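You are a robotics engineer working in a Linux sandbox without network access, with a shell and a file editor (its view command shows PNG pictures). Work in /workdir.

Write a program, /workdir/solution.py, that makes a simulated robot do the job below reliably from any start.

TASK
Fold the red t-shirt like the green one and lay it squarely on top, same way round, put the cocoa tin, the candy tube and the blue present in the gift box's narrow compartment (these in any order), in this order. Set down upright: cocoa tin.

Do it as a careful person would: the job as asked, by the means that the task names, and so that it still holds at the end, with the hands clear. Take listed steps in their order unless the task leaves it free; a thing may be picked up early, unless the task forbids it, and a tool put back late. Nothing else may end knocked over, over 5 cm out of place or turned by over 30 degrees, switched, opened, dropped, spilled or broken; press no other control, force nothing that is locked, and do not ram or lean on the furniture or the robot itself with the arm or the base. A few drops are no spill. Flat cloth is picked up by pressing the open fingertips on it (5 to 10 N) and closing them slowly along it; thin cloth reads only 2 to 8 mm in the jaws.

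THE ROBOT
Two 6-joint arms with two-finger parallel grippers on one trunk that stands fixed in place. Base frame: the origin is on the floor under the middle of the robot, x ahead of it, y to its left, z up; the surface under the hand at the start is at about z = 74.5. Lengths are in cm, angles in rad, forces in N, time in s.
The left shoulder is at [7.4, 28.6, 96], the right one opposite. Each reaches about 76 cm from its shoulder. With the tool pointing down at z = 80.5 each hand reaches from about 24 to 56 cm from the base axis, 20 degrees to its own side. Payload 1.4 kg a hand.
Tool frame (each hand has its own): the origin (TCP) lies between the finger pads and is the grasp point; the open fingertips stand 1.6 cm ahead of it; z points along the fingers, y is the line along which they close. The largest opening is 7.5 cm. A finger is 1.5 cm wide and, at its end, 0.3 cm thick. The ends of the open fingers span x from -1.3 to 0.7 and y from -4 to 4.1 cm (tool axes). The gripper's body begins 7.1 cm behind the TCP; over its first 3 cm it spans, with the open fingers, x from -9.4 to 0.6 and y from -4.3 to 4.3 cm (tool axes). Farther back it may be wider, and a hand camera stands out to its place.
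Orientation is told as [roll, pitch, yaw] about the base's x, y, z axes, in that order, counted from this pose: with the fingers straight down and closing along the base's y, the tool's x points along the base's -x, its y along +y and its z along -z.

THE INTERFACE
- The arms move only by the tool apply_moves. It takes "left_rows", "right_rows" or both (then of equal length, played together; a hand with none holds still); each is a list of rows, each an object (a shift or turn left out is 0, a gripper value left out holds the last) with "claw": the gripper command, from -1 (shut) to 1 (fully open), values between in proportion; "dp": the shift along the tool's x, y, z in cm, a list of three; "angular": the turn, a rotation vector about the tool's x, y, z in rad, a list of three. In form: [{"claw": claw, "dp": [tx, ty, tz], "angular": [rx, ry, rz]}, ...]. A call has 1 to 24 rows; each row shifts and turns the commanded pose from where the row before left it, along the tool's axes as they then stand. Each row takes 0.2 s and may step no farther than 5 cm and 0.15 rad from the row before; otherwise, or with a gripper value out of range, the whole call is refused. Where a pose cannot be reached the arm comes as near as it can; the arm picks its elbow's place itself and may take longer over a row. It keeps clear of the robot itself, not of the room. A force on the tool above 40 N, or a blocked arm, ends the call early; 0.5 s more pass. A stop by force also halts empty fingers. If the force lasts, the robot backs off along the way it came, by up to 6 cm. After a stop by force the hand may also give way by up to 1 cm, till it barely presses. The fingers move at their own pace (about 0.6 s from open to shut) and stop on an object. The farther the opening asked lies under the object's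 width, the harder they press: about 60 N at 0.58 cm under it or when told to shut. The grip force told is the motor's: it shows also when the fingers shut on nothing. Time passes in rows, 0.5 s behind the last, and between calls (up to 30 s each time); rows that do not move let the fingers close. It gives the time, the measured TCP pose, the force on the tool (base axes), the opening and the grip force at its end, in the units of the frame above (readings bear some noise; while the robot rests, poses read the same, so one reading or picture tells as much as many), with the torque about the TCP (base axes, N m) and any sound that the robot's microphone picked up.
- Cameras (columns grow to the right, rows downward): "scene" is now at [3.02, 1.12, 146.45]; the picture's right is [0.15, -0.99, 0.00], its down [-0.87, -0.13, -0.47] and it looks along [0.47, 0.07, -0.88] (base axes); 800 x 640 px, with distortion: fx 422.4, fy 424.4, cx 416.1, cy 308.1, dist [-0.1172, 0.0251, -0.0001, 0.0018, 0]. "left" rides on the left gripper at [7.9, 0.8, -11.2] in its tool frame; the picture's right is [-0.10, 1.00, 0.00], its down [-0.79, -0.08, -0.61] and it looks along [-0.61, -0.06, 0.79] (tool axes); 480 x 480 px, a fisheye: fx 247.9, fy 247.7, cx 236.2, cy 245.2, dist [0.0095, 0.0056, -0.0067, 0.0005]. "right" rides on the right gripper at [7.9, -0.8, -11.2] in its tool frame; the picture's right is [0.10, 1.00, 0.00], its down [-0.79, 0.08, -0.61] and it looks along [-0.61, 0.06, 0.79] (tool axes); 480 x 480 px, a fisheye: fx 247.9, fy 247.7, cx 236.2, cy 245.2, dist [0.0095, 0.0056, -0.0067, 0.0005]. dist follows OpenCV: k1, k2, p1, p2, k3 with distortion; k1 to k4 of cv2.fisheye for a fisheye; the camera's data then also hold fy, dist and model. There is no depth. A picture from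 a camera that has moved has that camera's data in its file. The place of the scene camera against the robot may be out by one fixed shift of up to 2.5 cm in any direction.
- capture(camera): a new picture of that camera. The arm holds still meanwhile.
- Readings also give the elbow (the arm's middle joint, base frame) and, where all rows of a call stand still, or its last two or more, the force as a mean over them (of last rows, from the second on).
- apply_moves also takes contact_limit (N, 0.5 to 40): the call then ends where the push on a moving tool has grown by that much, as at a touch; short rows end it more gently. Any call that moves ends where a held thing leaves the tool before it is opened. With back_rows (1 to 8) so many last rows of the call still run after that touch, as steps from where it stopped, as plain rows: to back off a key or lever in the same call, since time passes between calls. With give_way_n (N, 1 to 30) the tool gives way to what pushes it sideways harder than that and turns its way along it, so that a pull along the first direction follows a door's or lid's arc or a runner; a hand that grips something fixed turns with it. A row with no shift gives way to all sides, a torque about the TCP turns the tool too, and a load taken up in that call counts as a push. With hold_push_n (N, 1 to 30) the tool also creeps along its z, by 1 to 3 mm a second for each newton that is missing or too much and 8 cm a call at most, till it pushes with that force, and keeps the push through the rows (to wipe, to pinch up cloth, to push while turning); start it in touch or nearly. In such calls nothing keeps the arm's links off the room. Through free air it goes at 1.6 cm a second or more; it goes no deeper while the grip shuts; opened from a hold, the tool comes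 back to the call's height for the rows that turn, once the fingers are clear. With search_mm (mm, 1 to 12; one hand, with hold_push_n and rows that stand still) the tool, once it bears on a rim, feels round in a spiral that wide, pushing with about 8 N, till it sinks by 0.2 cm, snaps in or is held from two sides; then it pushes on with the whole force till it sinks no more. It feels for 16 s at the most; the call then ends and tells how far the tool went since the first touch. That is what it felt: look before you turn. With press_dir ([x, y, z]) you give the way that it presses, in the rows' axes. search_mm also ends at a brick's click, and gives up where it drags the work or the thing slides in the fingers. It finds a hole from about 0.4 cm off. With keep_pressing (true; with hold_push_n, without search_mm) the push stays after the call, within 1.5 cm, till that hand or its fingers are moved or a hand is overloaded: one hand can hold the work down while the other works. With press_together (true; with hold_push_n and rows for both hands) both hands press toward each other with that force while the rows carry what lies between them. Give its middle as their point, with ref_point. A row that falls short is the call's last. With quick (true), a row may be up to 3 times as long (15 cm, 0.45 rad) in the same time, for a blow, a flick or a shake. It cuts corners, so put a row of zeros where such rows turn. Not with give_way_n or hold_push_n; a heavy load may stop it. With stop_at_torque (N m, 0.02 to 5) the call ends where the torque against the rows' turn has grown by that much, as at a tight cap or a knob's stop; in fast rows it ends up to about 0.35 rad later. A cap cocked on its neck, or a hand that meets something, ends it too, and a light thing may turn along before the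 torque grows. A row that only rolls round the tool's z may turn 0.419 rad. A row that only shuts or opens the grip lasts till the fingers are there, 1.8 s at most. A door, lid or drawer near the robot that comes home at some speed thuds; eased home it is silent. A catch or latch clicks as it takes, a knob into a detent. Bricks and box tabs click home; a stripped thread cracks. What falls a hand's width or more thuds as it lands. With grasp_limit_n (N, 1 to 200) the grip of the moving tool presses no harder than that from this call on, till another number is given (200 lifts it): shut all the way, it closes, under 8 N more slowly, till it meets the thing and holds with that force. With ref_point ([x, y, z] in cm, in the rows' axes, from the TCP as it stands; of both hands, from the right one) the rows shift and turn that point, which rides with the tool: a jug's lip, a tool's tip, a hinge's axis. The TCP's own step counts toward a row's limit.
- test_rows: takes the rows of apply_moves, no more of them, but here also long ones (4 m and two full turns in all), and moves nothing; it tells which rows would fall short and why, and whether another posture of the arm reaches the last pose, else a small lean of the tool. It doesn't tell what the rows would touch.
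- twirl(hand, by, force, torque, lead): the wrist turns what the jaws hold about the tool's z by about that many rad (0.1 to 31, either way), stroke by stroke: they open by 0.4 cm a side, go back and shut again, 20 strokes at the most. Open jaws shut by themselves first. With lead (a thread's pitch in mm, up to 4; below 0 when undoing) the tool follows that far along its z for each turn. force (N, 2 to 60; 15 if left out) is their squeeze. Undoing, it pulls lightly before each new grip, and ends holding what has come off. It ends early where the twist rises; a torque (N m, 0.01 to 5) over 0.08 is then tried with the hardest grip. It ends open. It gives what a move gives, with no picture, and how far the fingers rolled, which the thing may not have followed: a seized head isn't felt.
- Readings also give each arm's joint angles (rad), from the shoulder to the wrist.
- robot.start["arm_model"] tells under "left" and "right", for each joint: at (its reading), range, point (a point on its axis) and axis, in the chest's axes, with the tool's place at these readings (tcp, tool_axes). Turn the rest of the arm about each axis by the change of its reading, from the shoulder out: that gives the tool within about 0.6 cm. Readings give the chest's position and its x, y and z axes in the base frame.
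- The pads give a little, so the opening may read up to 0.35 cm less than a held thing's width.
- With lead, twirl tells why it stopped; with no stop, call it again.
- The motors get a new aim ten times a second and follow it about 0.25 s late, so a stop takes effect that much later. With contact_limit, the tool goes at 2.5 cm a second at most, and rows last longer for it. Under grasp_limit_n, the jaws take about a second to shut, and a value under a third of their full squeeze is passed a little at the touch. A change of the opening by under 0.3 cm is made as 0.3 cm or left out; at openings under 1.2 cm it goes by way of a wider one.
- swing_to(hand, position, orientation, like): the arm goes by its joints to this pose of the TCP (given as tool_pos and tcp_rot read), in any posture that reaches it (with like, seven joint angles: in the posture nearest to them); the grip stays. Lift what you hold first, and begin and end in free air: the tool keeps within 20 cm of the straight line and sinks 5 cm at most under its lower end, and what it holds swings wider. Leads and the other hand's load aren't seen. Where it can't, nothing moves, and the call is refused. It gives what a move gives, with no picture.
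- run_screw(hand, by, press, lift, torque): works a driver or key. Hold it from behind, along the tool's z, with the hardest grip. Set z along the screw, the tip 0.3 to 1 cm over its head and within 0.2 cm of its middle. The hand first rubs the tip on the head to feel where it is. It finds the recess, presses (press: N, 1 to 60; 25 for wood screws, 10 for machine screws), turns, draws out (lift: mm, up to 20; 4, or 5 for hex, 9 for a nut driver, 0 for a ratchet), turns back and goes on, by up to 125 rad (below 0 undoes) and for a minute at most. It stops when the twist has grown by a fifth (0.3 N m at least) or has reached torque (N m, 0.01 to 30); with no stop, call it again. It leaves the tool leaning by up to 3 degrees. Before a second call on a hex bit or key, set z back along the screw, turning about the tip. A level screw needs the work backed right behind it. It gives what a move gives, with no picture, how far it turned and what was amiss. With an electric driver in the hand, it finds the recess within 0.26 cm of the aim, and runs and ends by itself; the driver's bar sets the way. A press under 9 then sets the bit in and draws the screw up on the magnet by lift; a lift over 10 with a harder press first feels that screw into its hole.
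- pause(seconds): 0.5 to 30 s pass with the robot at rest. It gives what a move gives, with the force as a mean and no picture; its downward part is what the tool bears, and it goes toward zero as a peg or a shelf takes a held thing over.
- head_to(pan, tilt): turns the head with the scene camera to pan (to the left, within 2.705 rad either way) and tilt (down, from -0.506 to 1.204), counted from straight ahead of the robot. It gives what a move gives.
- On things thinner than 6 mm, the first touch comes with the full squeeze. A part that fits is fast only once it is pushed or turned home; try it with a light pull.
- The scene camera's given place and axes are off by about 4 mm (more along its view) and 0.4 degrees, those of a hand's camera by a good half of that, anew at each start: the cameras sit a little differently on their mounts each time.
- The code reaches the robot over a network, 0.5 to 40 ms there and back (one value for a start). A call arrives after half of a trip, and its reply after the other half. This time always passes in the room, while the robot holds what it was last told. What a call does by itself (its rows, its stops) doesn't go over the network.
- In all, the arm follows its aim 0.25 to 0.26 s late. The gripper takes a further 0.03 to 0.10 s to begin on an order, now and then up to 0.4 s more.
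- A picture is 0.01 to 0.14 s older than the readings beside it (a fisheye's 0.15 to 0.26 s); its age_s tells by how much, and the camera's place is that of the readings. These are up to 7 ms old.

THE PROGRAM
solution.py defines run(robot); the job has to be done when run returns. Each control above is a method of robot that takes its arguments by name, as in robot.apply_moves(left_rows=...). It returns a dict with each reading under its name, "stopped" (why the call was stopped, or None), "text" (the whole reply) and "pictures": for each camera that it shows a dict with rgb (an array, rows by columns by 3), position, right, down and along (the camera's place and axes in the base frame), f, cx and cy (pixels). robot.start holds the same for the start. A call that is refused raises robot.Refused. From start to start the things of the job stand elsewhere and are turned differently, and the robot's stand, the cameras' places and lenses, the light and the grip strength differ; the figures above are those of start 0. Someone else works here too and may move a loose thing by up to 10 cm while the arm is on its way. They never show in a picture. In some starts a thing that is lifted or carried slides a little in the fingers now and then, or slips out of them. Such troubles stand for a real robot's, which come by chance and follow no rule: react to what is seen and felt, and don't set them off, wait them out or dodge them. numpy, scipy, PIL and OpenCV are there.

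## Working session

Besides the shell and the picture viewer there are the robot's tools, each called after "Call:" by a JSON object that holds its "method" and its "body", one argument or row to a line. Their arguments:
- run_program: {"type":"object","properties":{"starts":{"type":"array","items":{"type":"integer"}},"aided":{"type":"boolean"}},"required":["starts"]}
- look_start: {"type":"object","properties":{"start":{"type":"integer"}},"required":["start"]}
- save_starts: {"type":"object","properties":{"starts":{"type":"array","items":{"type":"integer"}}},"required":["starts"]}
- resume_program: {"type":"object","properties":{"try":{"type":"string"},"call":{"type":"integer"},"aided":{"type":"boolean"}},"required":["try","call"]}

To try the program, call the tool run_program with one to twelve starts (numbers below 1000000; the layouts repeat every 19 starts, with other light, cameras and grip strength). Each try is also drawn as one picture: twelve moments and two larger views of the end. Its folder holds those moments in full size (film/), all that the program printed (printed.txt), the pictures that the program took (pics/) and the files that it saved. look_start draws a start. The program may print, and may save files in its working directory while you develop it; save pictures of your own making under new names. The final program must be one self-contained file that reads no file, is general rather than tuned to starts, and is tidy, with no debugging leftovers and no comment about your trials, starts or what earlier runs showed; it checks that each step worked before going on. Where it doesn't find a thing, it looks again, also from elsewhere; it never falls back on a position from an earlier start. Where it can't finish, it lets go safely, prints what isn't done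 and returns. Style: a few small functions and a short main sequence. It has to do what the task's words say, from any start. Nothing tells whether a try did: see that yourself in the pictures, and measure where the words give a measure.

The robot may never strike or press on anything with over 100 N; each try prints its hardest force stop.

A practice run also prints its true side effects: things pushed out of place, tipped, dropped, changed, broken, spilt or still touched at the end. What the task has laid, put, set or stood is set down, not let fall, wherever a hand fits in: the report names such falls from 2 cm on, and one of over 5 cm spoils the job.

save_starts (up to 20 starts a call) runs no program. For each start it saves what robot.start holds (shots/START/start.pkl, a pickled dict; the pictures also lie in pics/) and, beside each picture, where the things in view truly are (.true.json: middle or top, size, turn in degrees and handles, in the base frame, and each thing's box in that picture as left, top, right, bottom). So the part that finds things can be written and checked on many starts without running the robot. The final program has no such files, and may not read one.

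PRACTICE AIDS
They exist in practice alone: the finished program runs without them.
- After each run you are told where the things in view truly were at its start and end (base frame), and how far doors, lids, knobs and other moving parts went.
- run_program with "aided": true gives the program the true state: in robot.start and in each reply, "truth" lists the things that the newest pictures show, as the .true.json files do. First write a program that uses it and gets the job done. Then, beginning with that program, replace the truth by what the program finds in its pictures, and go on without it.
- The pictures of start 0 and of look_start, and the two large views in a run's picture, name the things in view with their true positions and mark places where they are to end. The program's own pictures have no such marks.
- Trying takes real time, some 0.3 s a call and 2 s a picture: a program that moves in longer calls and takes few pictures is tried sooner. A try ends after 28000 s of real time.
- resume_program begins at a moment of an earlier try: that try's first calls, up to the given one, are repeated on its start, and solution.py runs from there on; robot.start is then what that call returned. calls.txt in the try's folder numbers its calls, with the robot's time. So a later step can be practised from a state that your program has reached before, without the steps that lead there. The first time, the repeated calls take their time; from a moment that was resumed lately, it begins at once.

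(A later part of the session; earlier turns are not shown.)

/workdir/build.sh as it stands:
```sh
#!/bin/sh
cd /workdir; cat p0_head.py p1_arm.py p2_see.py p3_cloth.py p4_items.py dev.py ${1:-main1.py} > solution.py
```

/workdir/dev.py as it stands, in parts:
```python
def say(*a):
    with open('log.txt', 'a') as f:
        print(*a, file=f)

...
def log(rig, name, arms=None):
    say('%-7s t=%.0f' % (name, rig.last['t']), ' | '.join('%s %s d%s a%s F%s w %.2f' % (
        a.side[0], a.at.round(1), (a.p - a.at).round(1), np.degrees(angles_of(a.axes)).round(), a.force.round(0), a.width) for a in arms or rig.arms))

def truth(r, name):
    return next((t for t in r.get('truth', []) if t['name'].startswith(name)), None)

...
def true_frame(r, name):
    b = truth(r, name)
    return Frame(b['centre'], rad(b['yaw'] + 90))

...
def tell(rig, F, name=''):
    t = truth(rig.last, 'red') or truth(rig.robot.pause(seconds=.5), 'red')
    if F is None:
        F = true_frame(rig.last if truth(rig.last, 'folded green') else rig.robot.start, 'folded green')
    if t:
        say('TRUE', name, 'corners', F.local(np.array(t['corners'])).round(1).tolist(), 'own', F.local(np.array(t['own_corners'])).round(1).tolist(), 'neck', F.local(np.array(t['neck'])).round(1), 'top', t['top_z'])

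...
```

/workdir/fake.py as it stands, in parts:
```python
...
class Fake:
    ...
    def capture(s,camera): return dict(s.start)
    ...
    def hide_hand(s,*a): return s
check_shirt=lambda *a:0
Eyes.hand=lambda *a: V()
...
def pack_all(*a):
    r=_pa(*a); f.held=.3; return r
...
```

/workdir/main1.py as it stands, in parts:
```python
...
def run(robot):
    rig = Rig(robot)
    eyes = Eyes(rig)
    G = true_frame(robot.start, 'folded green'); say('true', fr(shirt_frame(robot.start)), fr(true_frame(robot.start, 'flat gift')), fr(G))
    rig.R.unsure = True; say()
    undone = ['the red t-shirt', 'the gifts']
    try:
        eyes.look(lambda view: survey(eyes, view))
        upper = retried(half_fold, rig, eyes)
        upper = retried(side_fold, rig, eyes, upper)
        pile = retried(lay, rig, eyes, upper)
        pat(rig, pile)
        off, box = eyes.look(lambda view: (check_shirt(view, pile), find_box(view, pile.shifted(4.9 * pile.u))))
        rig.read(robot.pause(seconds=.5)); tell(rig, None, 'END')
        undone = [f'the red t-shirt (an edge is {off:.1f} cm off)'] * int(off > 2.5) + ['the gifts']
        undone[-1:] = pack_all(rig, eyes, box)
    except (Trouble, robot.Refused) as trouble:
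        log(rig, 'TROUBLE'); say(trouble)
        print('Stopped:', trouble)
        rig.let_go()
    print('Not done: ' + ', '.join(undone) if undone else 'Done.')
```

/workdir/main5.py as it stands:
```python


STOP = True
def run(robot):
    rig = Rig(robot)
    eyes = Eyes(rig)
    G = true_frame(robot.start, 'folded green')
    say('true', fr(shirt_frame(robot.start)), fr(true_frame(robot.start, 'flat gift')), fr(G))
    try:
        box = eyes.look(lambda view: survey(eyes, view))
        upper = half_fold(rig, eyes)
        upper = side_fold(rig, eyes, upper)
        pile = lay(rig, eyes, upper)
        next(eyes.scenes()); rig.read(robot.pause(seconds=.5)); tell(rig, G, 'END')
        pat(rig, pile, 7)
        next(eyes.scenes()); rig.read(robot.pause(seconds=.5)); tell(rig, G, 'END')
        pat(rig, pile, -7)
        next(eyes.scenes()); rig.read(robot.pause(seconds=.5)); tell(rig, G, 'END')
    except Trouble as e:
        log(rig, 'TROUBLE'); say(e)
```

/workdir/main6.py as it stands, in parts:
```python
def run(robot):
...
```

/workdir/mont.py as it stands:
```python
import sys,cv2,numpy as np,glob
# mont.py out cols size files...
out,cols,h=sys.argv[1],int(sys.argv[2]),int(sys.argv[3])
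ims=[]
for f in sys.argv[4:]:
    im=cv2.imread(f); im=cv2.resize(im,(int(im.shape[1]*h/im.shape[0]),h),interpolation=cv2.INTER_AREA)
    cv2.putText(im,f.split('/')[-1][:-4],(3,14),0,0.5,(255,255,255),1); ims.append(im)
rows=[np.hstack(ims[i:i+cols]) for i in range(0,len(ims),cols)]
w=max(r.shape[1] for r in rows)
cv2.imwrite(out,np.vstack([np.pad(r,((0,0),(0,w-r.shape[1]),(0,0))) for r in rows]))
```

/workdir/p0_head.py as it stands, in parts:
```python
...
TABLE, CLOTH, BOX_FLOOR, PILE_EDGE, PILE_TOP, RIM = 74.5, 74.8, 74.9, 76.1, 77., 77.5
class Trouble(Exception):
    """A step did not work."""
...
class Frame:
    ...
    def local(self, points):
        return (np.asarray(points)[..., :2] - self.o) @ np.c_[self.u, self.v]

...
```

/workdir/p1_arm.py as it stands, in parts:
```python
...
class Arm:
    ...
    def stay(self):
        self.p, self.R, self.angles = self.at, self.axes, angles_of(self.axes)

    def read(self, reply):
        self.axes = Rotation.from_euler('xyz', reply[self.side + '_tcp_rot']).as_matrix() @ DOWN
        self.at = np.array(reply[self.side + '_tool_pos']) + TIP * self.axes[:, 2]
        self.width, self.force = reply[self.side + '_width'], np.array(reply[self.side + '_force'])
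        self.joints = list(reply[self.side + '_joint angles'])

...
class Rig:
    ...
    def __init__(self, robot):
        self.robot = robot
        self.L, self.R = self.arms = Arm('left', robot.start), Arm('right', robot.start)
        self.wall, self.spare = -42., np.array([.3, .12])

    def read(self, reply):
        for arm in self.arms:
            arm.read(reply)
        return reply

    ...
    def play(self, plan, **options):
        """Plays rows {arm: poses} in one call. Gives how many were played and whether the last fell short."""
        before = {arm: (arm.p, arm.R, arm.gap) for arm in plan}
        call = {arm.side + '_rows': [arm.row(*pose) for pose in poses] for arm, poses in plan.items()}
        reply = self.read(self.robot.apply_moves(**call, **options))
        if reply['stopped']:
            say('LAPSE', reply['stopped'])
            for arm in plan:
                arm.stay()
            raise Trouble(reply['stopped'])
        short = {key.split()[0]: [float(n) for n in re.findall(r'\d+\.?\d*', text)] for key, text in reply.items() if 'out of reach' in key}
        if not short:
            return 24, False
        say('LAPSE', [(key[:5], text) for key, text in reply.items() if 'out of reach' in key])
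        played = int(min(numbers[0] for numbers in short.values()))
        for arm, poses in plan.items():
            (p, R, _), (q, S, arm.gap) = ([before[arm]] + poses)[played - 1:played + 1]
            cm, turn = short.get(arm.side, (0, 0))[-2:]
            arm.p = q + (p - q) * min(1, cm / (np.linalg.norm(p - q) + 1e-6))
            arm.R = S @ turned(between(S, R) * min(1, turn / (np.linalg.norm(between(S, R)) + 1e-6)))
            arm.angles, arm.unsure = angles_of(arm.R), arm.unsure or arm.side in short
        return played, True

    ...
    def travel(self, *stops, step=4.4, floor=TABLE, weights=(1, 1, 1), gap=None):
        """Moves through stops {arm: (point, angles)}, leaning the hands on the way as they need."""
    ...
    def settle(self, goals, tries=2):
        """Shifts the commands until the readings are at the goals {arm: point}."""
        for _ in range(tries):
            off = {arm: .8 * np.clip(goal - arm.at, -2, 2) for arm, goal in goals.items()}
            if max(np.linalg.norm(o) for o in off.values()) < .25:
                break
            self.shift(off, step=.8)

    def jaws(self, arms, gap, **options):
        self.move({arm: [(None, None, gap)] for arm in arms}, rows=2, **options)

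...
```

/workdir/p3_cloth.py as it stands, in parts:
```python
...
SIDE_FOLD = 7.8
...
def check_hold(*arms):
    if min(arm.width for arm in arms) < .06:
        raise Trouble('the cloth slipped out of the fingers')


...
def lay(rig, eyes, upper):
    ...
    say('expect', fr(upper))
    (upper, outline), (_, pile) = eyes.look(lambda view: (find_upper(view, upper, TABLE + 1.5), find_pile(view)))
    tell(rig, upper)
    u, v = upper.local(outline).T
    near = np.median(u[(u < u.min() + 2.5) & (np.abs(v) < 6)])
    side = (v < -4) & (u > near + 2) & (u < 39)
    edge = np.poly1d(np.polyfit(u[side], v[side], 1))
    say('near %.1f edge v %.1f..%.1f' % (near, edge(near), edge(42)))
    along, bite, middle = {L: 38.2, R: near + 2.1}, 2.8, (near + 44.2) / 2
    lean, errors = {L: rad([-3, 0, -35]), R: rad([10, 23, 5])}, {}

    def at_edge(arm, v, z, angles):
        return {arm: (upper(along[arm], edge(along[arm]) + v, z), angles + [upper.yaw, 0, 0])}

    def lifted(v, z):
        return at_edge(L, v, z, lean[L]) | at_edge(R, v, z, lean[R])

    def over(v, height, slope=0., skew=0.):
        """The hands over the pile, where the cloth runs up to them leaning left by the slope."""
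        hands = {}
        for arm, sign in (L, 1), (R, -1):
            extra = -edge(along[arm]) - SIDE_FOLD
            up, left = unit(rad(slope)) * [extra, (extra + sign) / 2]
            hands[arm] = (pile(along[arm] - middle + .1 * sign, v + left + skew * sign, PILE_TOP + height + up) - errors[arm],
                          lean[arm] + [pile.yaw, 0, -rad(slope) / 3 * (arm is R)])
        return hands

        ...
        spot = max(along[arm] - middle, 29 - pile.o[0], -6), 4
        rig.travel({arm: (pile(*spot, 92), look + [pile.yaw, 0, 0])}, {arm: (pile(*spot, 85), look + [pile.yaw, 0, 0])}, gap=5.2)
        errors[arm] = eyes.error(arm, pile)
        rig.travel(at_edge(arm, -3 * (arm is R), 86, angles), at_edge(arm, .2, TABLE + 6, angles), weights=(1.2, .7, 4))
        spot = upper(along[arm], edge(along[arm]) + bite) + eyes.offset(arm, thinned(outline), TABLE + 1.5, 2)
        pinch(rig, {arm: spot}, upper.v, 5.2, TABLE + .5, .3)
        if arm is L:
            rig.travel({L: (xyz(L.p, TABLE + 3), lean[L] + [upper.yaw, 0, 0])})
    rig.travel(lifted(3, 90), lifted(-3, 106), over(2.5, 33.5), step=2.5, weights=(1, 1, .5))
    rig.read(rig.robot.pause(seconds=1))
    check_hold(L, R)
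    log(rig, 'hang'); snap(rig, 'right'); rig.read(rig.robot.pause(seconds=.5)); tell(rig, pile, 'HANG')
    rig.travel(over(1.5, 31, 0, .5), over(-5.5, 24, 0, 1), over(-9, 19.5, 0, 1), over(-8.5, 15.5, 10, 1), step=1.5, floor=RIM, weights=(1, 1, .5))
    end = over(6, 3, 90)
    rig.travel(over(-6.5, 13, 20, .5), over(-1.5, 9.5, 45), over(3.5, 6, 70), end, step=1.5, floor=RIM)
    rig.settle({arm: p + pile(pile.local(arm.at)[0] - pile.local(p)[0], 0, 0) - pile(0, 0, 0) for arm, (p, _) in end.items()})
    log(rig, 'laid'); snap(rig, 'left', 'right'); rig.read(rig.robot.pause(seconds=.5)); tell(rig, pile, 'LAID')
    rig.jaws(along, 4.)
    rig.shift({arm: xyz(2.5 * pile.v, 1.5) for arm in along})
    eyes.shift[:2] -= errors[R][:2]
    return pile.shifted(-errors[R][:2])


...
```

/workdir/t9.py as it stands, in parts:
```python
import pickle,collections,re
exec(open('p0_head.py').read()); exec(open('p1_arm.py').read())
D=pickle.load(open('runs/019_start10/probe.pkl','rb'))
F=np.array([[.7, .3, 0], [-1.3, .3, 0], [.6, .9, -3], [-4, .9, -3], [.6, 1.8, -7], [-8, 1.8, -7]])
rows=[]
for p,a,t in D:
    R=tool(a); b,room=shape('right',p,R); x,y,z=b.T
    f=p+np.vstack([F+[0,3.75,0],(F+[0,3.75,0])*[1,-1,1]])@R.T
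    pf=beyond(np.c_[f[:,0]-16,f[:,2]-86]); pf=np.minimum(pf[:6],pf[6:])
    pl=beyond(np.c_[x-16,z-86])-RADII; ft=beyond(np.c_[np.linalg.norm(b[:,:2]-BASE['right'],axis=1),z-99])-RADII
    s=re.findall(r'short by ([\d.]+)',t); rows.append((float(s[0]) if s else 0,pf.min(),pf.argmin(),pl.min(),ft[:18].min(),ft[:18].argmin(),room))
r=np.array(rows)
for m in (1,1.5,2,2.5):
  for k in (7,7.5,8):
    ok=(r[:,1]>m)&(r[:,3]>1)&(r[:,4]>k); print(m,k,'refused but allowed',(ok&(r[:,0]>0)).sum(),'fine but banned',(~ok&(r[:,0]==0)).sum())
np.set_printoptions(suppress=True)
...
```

```bash
cd /workdir && grep -v "^left\|^chest\|^head\|^right_\(el\|wr\|gr\)" runs/029_start14/log.txt | cut -c1-330; python mont.py v/m.png 4 400 $(ls runs/029_start14/pics/*right.png | tail -7)
```

```text
t: 263.8
right_tool_pos: [67.82, -10.71, 83.6]
right_tcp_rot: [0.016, -0.824, 0.173]
right_force: [7.5, 3.1, 0.9]
right_width: 4.38
right_joint angles: [0.319, 1.094, 0.0, 0.915, 0.312, 1.662, 0.099]
right joints allow a turn about the tool's z of: [1.92, -2.094]
low     t=266 r [ 68.9 -10.5  82.5] d[0. 0. 0.] a[11. 47.  1.] F[ 5.  3. -0.] w 4.38
    {'name': 'cocoa tin', 'centre': [65.5, -11.4, 80.0], 'size': [4.6, 4.6, 6.0], 'yaw': 105.0, 'tilt': 28, 'foot_top_z': [76.1, 83.9]}
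down    t=269 r [ 68.9 -10.5  82.4] d[-1.1 -0.3 -1.1] a[11. 47.  1.] F[3. 1. 1.] w 4.38
    {'name': 'cocoa tin', 'centre': [65.5, -11.5, 80.0], 'size': [4.6, 4.6, 6.0], 'yaw': 105.0, 'tilt': 28, 'foot_top_z': [76.1, 83.9]}
down    t=273 r [ 69.3 -10.3  82.1] d[-1.5 -0.5 -1.7] a[11. 49.  1.] F[5. 1. 2.] w 4.38
    {'name': 'cocoa tin', 'centre': [65.7, -11.4, 79.8], 'size': [4.6, 4.6, 6.0], 'yaw': 105.0, 'tilt': 34, 'foot_top_z': [75.8, 83.8]}
LAPSE [('right', "row 1 (row 1: the arm can't take that pose from this posture; short by 0.0 cm and 0.07 rad)")]
open    t=277 r [ 69.3 -10.4  82.2] d[-1.5 -0.4 -1.8] a[10. 49.  1.] F[ 0. -0.  0.] w 6.40
    {'name': 'cocoa tin', 'centre': [68.0, -11.2, 77.2], 'size': [4.6, 4.6, 6.0], 'yaw': 97.0, 'tilt': 90, 'foot_top_z': [74.6, 79.8]}
back    t=280 r [ 66.2 -11.2  80.6] d[0.5 0.2 1.6] a[10. 47.  0.] F[ 6.  2. -2.] w 6.40
    {'name': 'cocoa tin', 'centre': [68.0, -11.2, 77.2], 'size': [4.6, 4.6, 6.0], 'yaw': 97.0, 'tilt': 90, 'foot_top_z': [74.6, 79.8]}
back    t=283 r [ 65.1 -11.6  82.5] d[0.4 0.3 1.6] a[11. 47.  1.] F[ 5.  1. -1.] w 6.40
    {'name': 'cocoa tin', 'centre': [68.0, -11.2, 77.2], 'size': [4.6, 4.6, 6.0], 'yaw': 97.0, 'tilt': 90, 'foot_top_z': [74.6, 79.8]}
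back    t=286 r [ 64.1 -11.8  84.3] d[0.3 0.4 1.6] a[11. 47.  1.] F[ 5.  1. -2.] w 6.40
    {'name': 'cocoa tin', 'centre': [68.0, -11.2, 77.2], 'size': [4.6, 4.6, 6.0], 'yaw': 97.0, 'tilt': 90, 'foot_top_z': [74.6, 79.8]}
```

View /workdir/v/m.png

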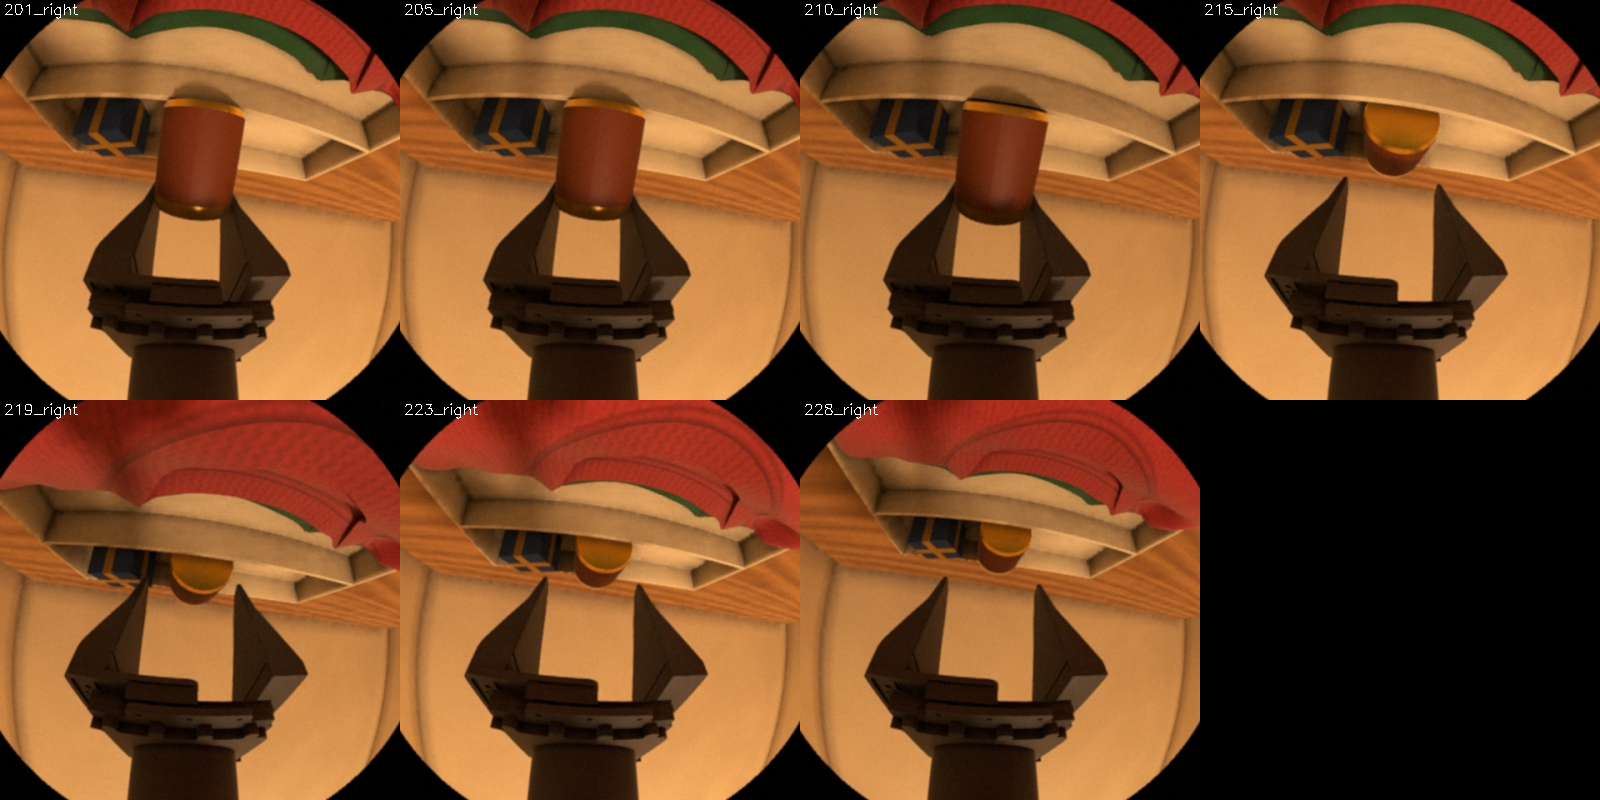

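```bash
cd /workdir; for s in 0 1 18 16 10 5 9 14; do echo "== $s"; sed -n '/^near/,/^TRUE LAID/p' runs/026_start$s/log.txt | grep -v "^place\|^box\|^down\|^fix\|^   off" | sed 's/own .*neck/neck/; s/ d\[[^]]*\]//g; s/F\[[^]]*\]//g' | cut -c1-150 | grep -v "^shut"; done
```

```text
== 0
near 19.7 edge v -8.1..-7.7
   widths [0.34]
   widths [0.29]
RETRY pinch
   widths [0.22]
RETRY pinch
   widths [0.29]
RETRY pinch
RETRY   t=136 l [53.4 19.4 77.9] a[ 14.  -0. -34.]  w 0.34 | r [37.7 18.3 82. ] a[27. 25.  9.]  w 0.29
the fingers missed the cloth
expect (14.3 11.9 15°)
TRUE  corners [[35.4, 25.5], [25.4, 20.6], [21.4, -5.2], [43.7, -5.6]] neck [42.9 -0.1] top 79.0
near 20.1 edge v -6.1..-7.6
   widths [0.35]
   widths [0.62]
hang    t=189 l [ 48.9 -11.2 110.2] a[  8.   5. -64.]  w 0.34 | r [ 32.9 -10.2 109.3] a[12. 23.  7.]  w 0.62
TRUE HANG corners [[11.6, 4.3], [-11.3, 7.6], [-10.3, 1.5], [11.6, 4.3]] neck [9.6 4. ] top 111.3
laid    t=202 l [49.4 -8.  80.8] a[ -2.   2. -41.]  w 0.34 | r [32.5 -8.9 80.4] a[ 16.  24. -23.]  w 0.59
TRUE LAID corners [[9.4, 7.6], [-10.8, 6.1], [-8.5, -8.4], [10.7, -9.6]] neck [9.9 2.6] top 83.2
== 1
near 21.4 edge v -8.6..-8.8
   widths [0.59]
   widths [0.48]
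hang    t=126 l [ 46.1 -14.  111.3] a[  3.   6. -66.]  w 0.55 | r [ 32.6 -13.9 111.7] a[ 9. 27. 10.]  w 0.48
TRUE HANG corners [[-10.2, 5.3], [-10.3, 1.3], [11.5, 0.9], [10.6, 2.9]] neck [9.5 1.3] top 113.6
laid    t=138 l [ 46.8 -10.1  79.5] a[ -6.   0. -44.]  w 0.55 | r [ 32.4 -11.   80.3] a[ 17.  25. -21.]  w 0.44
TRUE LAID corners [[9.3, 7.0], [-10.1, 6.2], [-8.5, -9.2], [11.9, -11.1]] neck [10.6 -0.4] top 82.1
== 18
near 21.9 edge v -7.9..-7.4
   widths [0.83]
   widths [0.4]
hang    t=117 l [ 54.2 -16.3 110.1] a[ 15.   7. -76.]  w 0.76 | r [ 41.2 -18.5 109.3] a[15. 26.  5.]  w 0.40
TRUE HANG corners [[13.6, 1.9], [-9.2, 5.3], [-10.4, 1.1], [13.6, 1.9]] neck [11.   1.2] top 111.2
laid    t=130 l [ 54.2 -13.   79.9] a[  6.   7. -51.]  w 0.50 | r [ 40.7 -15.4  80. ] a[ 26.  37. -21.]  w 0.36
TRUE LAID corners [[11.2, 5.1], [-10.0, 5.0], [-7.9, -10.6], [11.4, -9.8]] neck [10.7  0.5] top 81.0
== 16
near 20.9 edge v -7.5..-7.4
   widths [0.53]
   widths [0.56]
hang    t=118 l [ 53.4 -18.9 110. ] a[  5.  11. -84.]  w 0.46 | r [ 40.  -15.6 109.2] a[-3. 25.  8.]  w 0.56
TRUE HANG corners [[-8.3, 7.9], [-11.3, 2.2], [11.0, 0.0], [9.6, 3.6]] neck [9.2 0.9] top 112.1
laid    t=131 l [ 54.1 -15.4  79.4] a[ -8.  19. -56.]  w 0.46 | r [ 40.5 -13.4  79.3] a[  4.  35. -15.]  w 0.53
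TRUE LAID corners [[-10.3, 7.1], [-10.7, -10.2], [9.5, -10.3], [9.5, 5.9]] neck [8.8 0.3] top 82.6
== 10
near 20.4 edge v -7.1..-7.1
   widths [0.64]
   widths [0.4]
hang    t=119 l [ 36.   -6.9 109.9] a[ -2.   2. -43.]  w 0.57 | r [ 20.7  -8.3 110.1] a[11. 25. 13.]  w 0.40
TRUE HANG corners [[-12.6, 4.5], [-12.7, 3.3], [10.5, 0.4], [11.2, 2.2]] neck [9.4 1.2] top 112.2
laid    t=132 l [36.  -3.3 80. ] a[ -4.  -4. -35.]  w 0.55 | r [20.2 -6.2 80.1] a[ 17.  15. -16.]  w 0.37
TRUE LAID corners [[9.5, 6.4], [-12.0, 4.7], [-11.2, -10.0], [7.3, -11.0]] neck [ 9.2 -0.4] top 81.4
== 5
near 21.2 edge v -6.4..-7.0
   widths [0.49]
   widths [0.67]
hang    t=118 l [ 47.1 -12.5 109.3] a[ -2.   8. -66.]  w 0.40 | r [ 33.1 -10.  109.2] a[ 1. 24.  7.]  w 0.65
TRUE HANG corners [[-10.2, 5.2], [-11.0, 2.3], [11.5, 1.0], [11.5, 1.0]] neck [9.9 1.1] top 111.4
laid    t=131 l [47.9 -9.6 79.7] a[-13.   5. -48.]  w 0.40 | r [33.4 -8.7 80.2] a[  7.  27. -16.]  w 0.65
TRUE LAID corners [[-10.7, 3.5], [-11.8, -9.8], [9.2, -11.2], [9.3, 6.0]] neck [ 9.7 -1.8] top 82.5
== 9
near 21.5 edge v -6.8..-6.4
   widths [0.3]
   widths [0.76]
hang    t=120 l [ 51.   -7.4 108.7] a[  4.  12. -60.]  w 0.30 | r [ 37.8  -4.8 108.9] a[ 6. 27.  6.]  w 0.76
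TRUE HANG corners [[-8.2, 10.0], [-12.8, 3.0], [9.6, 2.3], [9.6, 2.7]] neck [8.1 2.4] top 110.5
laid    t=132 l [52.1 -4.6 79.2] a[ -6.   6. -44.]  w 0.30 | r [37.5 -3.4 80.1] a[ 13.  35. -22.]  w 0.72
TRUE LAID corners [[-9.8, 5.4], [-12.8, -8.7], [6.4, -11.3], [10.2, 3.3]] neck [ 8.  -1.1] top 82.3
== 14
near 22.0 edge v -8.6..-8.2
   widths [0.45]
   widths [0.58]
hang    t=133 l [ 54.5  -9.7 111.5] a[ 14.   6. -72.]  w 0.42 | r [ 42.1  -9.5 110.5] a[16. 28. 11.]  w 0.58
TRUE HANG corners [[9.5, 2.0], [-10.9, 6.0], [-12.1, 1.4], [9.8, -0.5]] neck [8.2 0.9] top 111.3
laid    t=146 l [54.1 -5.8 80.5] a[  1.   8. -44.]  w 0.42 | r [41.4 -6.6 80.5] a[ 26.  37. -21.]  w 0.58
TRUE LAID corners [[8.9, 4.6], [-11.0, 7.0], [-13.7, -8.7], [5.4, -11.5]] neck [7.1 0.3] top 81.7
```

```bash
cd /workdir && python - <<'EOF'
import glob,os,subprocess
fs=[]
for s in (0,1,18,16,5,9):
    p=sorted(glob.glob(f'runs/026_start{s}/pics/*.png'))
    names=[os.path.basename(x) for x in p]
    # last left picture = laid
    i=max(k for k,n in enumerate(names) if 'left' in n)
    fs.append((p[i-1],p[i],p[i+1]))
subprocess.run(['python','mont.py','v/m.png','6','320']+[f[k] for k in range(3) for f in fs])
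EOF
```

```text
(no output)
```

View /workdir/v/m.png

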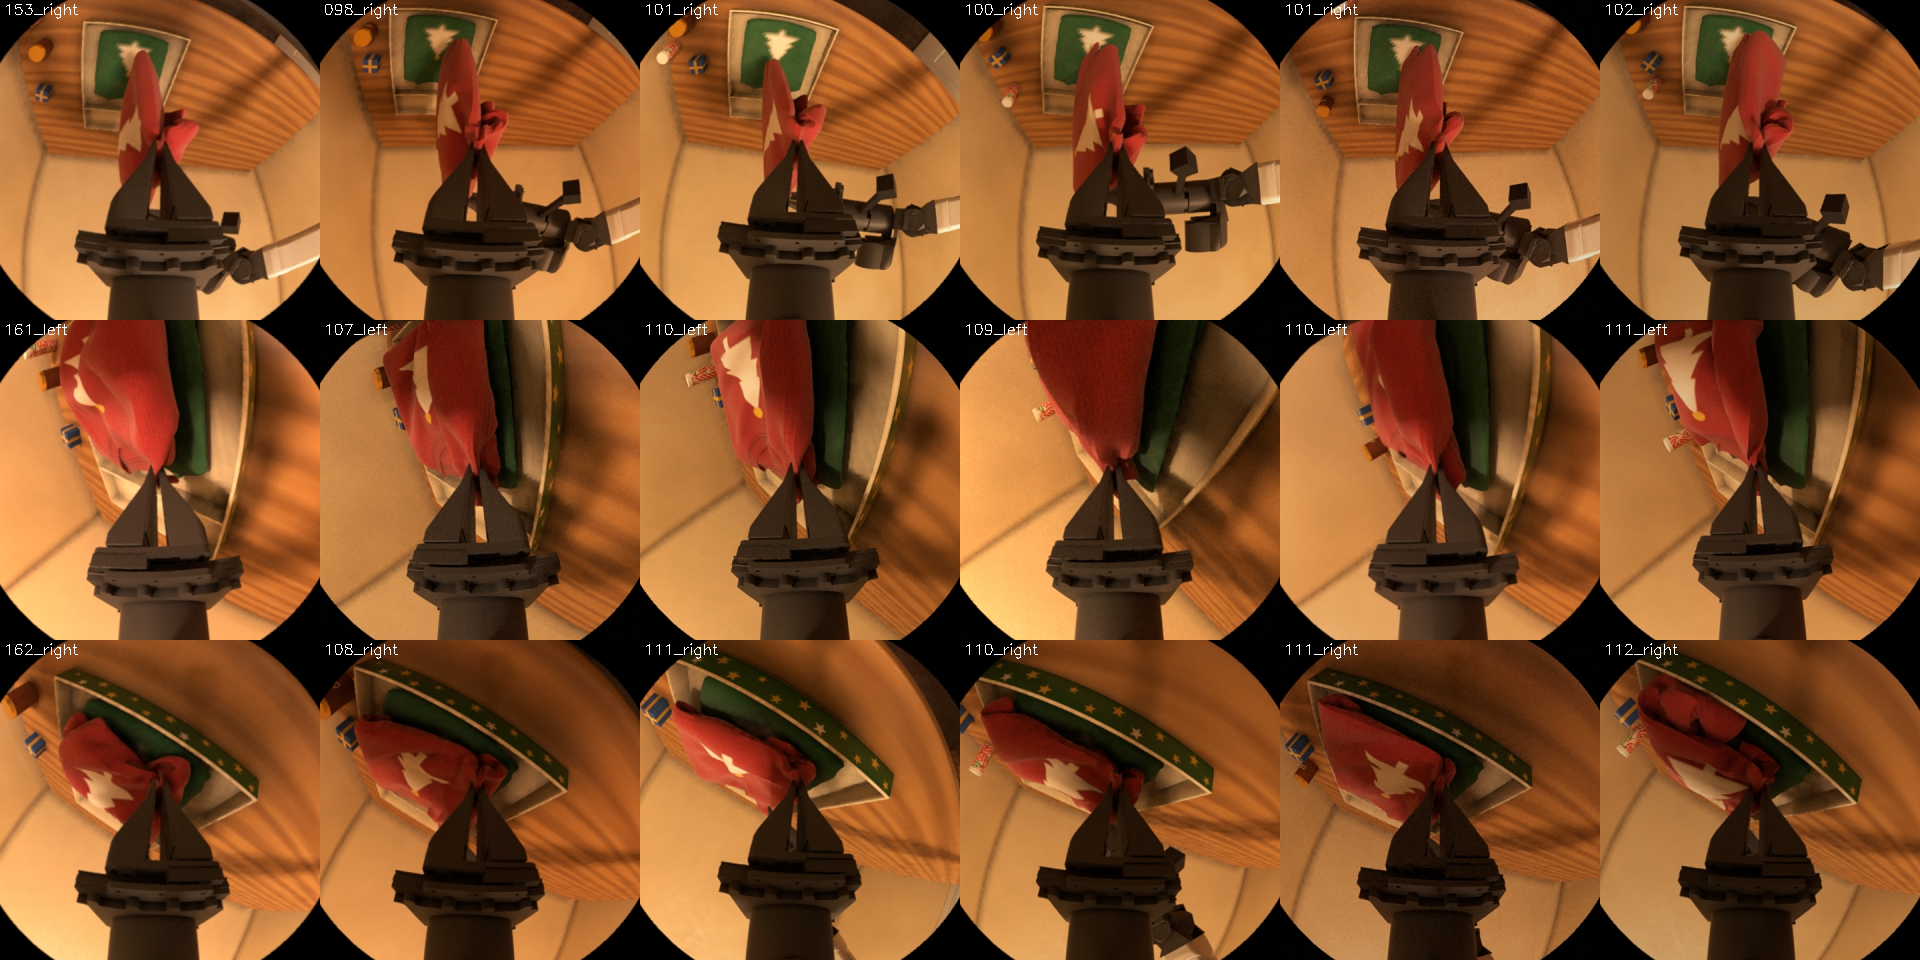

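```bash
cd /workdir && python - <<'EOF'
import re
s=open('p1_arm.py').read()
old=s[s.index("        if reply['stopped']:"):s.index("        short = {key")]
new='''        if reply['stopped']:
            say('LAPSE', reply['stopped'])
            for arm in plan:
                arm.stay()
            row = re.search(r'row (\\d+).*the force', reply['stopped'])
            if not row or not self.jolts:
                raise Trouble(reply['stopped'])
            self.jolts -= 1
            return max(int(row[1]) - 2, 0), True
'''
s=s.replace(old,new)
s=s.replace("self.wall, self.spare = -42., np.array([.3, .12])","self.wall, self.spare, self.jolts = -42., np.array([.3, .12]), 1")
open('p1_arm.py','w').write(s)
s=open('p3_cloth.py').read()
s=s.replace("(near + 44.2) / 2","(near + 43.6) / 2")
s=s.replace("extra = -edge(along[arm]) - SIDE_FOLD\n","extra = -edge(along[arm]) - SIDE_FOLD + sign * tilt\n")
old=s[s.index("    rig.travel(lifted(3, 90)"):s.index("    rig.jaws(along, 4.)")]
new='''    tilt = 0.
    rig.travel(lifted(3, 90), lifted(-3, 106), over(2.5, 33.5), step=2.5, weights=(1, 1, .5))
    for attempt in range(2):
        rig.read(rig.robot.pause(seconds=1))
        check_hold(L, R)
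        facts = dict(pile=(pile.o, pile.yaw), errors=[errors[L], errors[R]], near=near, middle=middle, edge=[edge(along[L]), edge(along[R])], tilt=tilt, shift=eyes.shift)
        dump(rig, 'HANG', facts, 'right')
        rig.travel(over(1.5, 31, 0, .5), over(-5.5, 24, 0, 1), over(-9, 19.5, 0, 1), step=1.5, floor=RIM, weights=(1, 1, .5))
        dump(rig, 'MID', facts, 'right', 'left')
        rig.travel(over(-8.5, 15.5, 10, 1), step=1.5, floor=RIM, weights=(1, 1, .5))
        dump(rig, 'LOW', facts, 'right')
        end = over(6, 3, 90)
        rig.travel(over(-6.5, 13, 20, .5), over(-1.5, 9.5, 45), over(3.5, 6, 70), end, step=1.5, floor=RIM)
        rig.settle({arm: p + pile(pile.local(arm.at)[0] - pile.local(p)[0], 0, 0) - pile(0, 0, 0) for arm, (p, _) in end.items()})
        c = dump(rig, 'LAID', facts, 'right')
        if attempt == 0:
            tilt = -.4 * ((c[1, 0] + c[2, 0]) / 2 + .8)
            say('tilt', round(tilt, 1))
            rig.travel(over(2, 9, 60), over(-5, 16, 20), over(-7, 21), over(-3, 27), over(2.5, 33.5), step=2, floor=RIM, weights=(1, 1, .5))
'''
s=s.replace(old,new)
open('p3_cloth.py','w').write(s)
open('dev.py','a').write('''

import pickle
def dump(rig, name, facts, *cams):
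    rig.read(rig.robot.pause(seconds=.5))
    pics = {c: rig.robot.capture(camera=c)['pictures'][c] for c in cams}
    rig.read(rig.robot.pause(seconds=.5))
    t = truth(rig.last, 'red')
    G = true_frame(rig.robot.start, 'folded green')
    with open('dump.pkl', 'ab') as f:
        pickle.dump(dict(name=name, facts=facts, pics=pics, truth=rig.last.get('truth'), G=(G.o, G.yaw), arms=[(a.at, a.axes, a.p, a.width, a.force) for a in rig.arms]), f)
    log(rig, name); tell(rig, G, name)
    c = G.local(np.array(t['corners']))
    return c[np.argsort((np.arctan2(c[:, 1], c[:, 0]) - np.pi / 2) % (2 * np.pi))]
''')
m=open('main1.py').read()
m=m.replace("    rig.R.unsure = True; say()\n","")
open('main1.py','w').write(m)
m5=m.replace("        undone[-1:] = pack_all(rig, eyes, box)\n","")
open('main5.py','w').write(m5)
EOF
./build.sh main5.py; sed -i 's/^check_shirt=lambda \*a:0/check_shirt=lambda *a:0\ndump=lambda *a:np.zeros((4,2))/' fake.py; python fake.py 0 14 2>&1 | tail
```

```text
Not done: the gifts
0
   t=137
Not done: the gifts
14
   t=140
```

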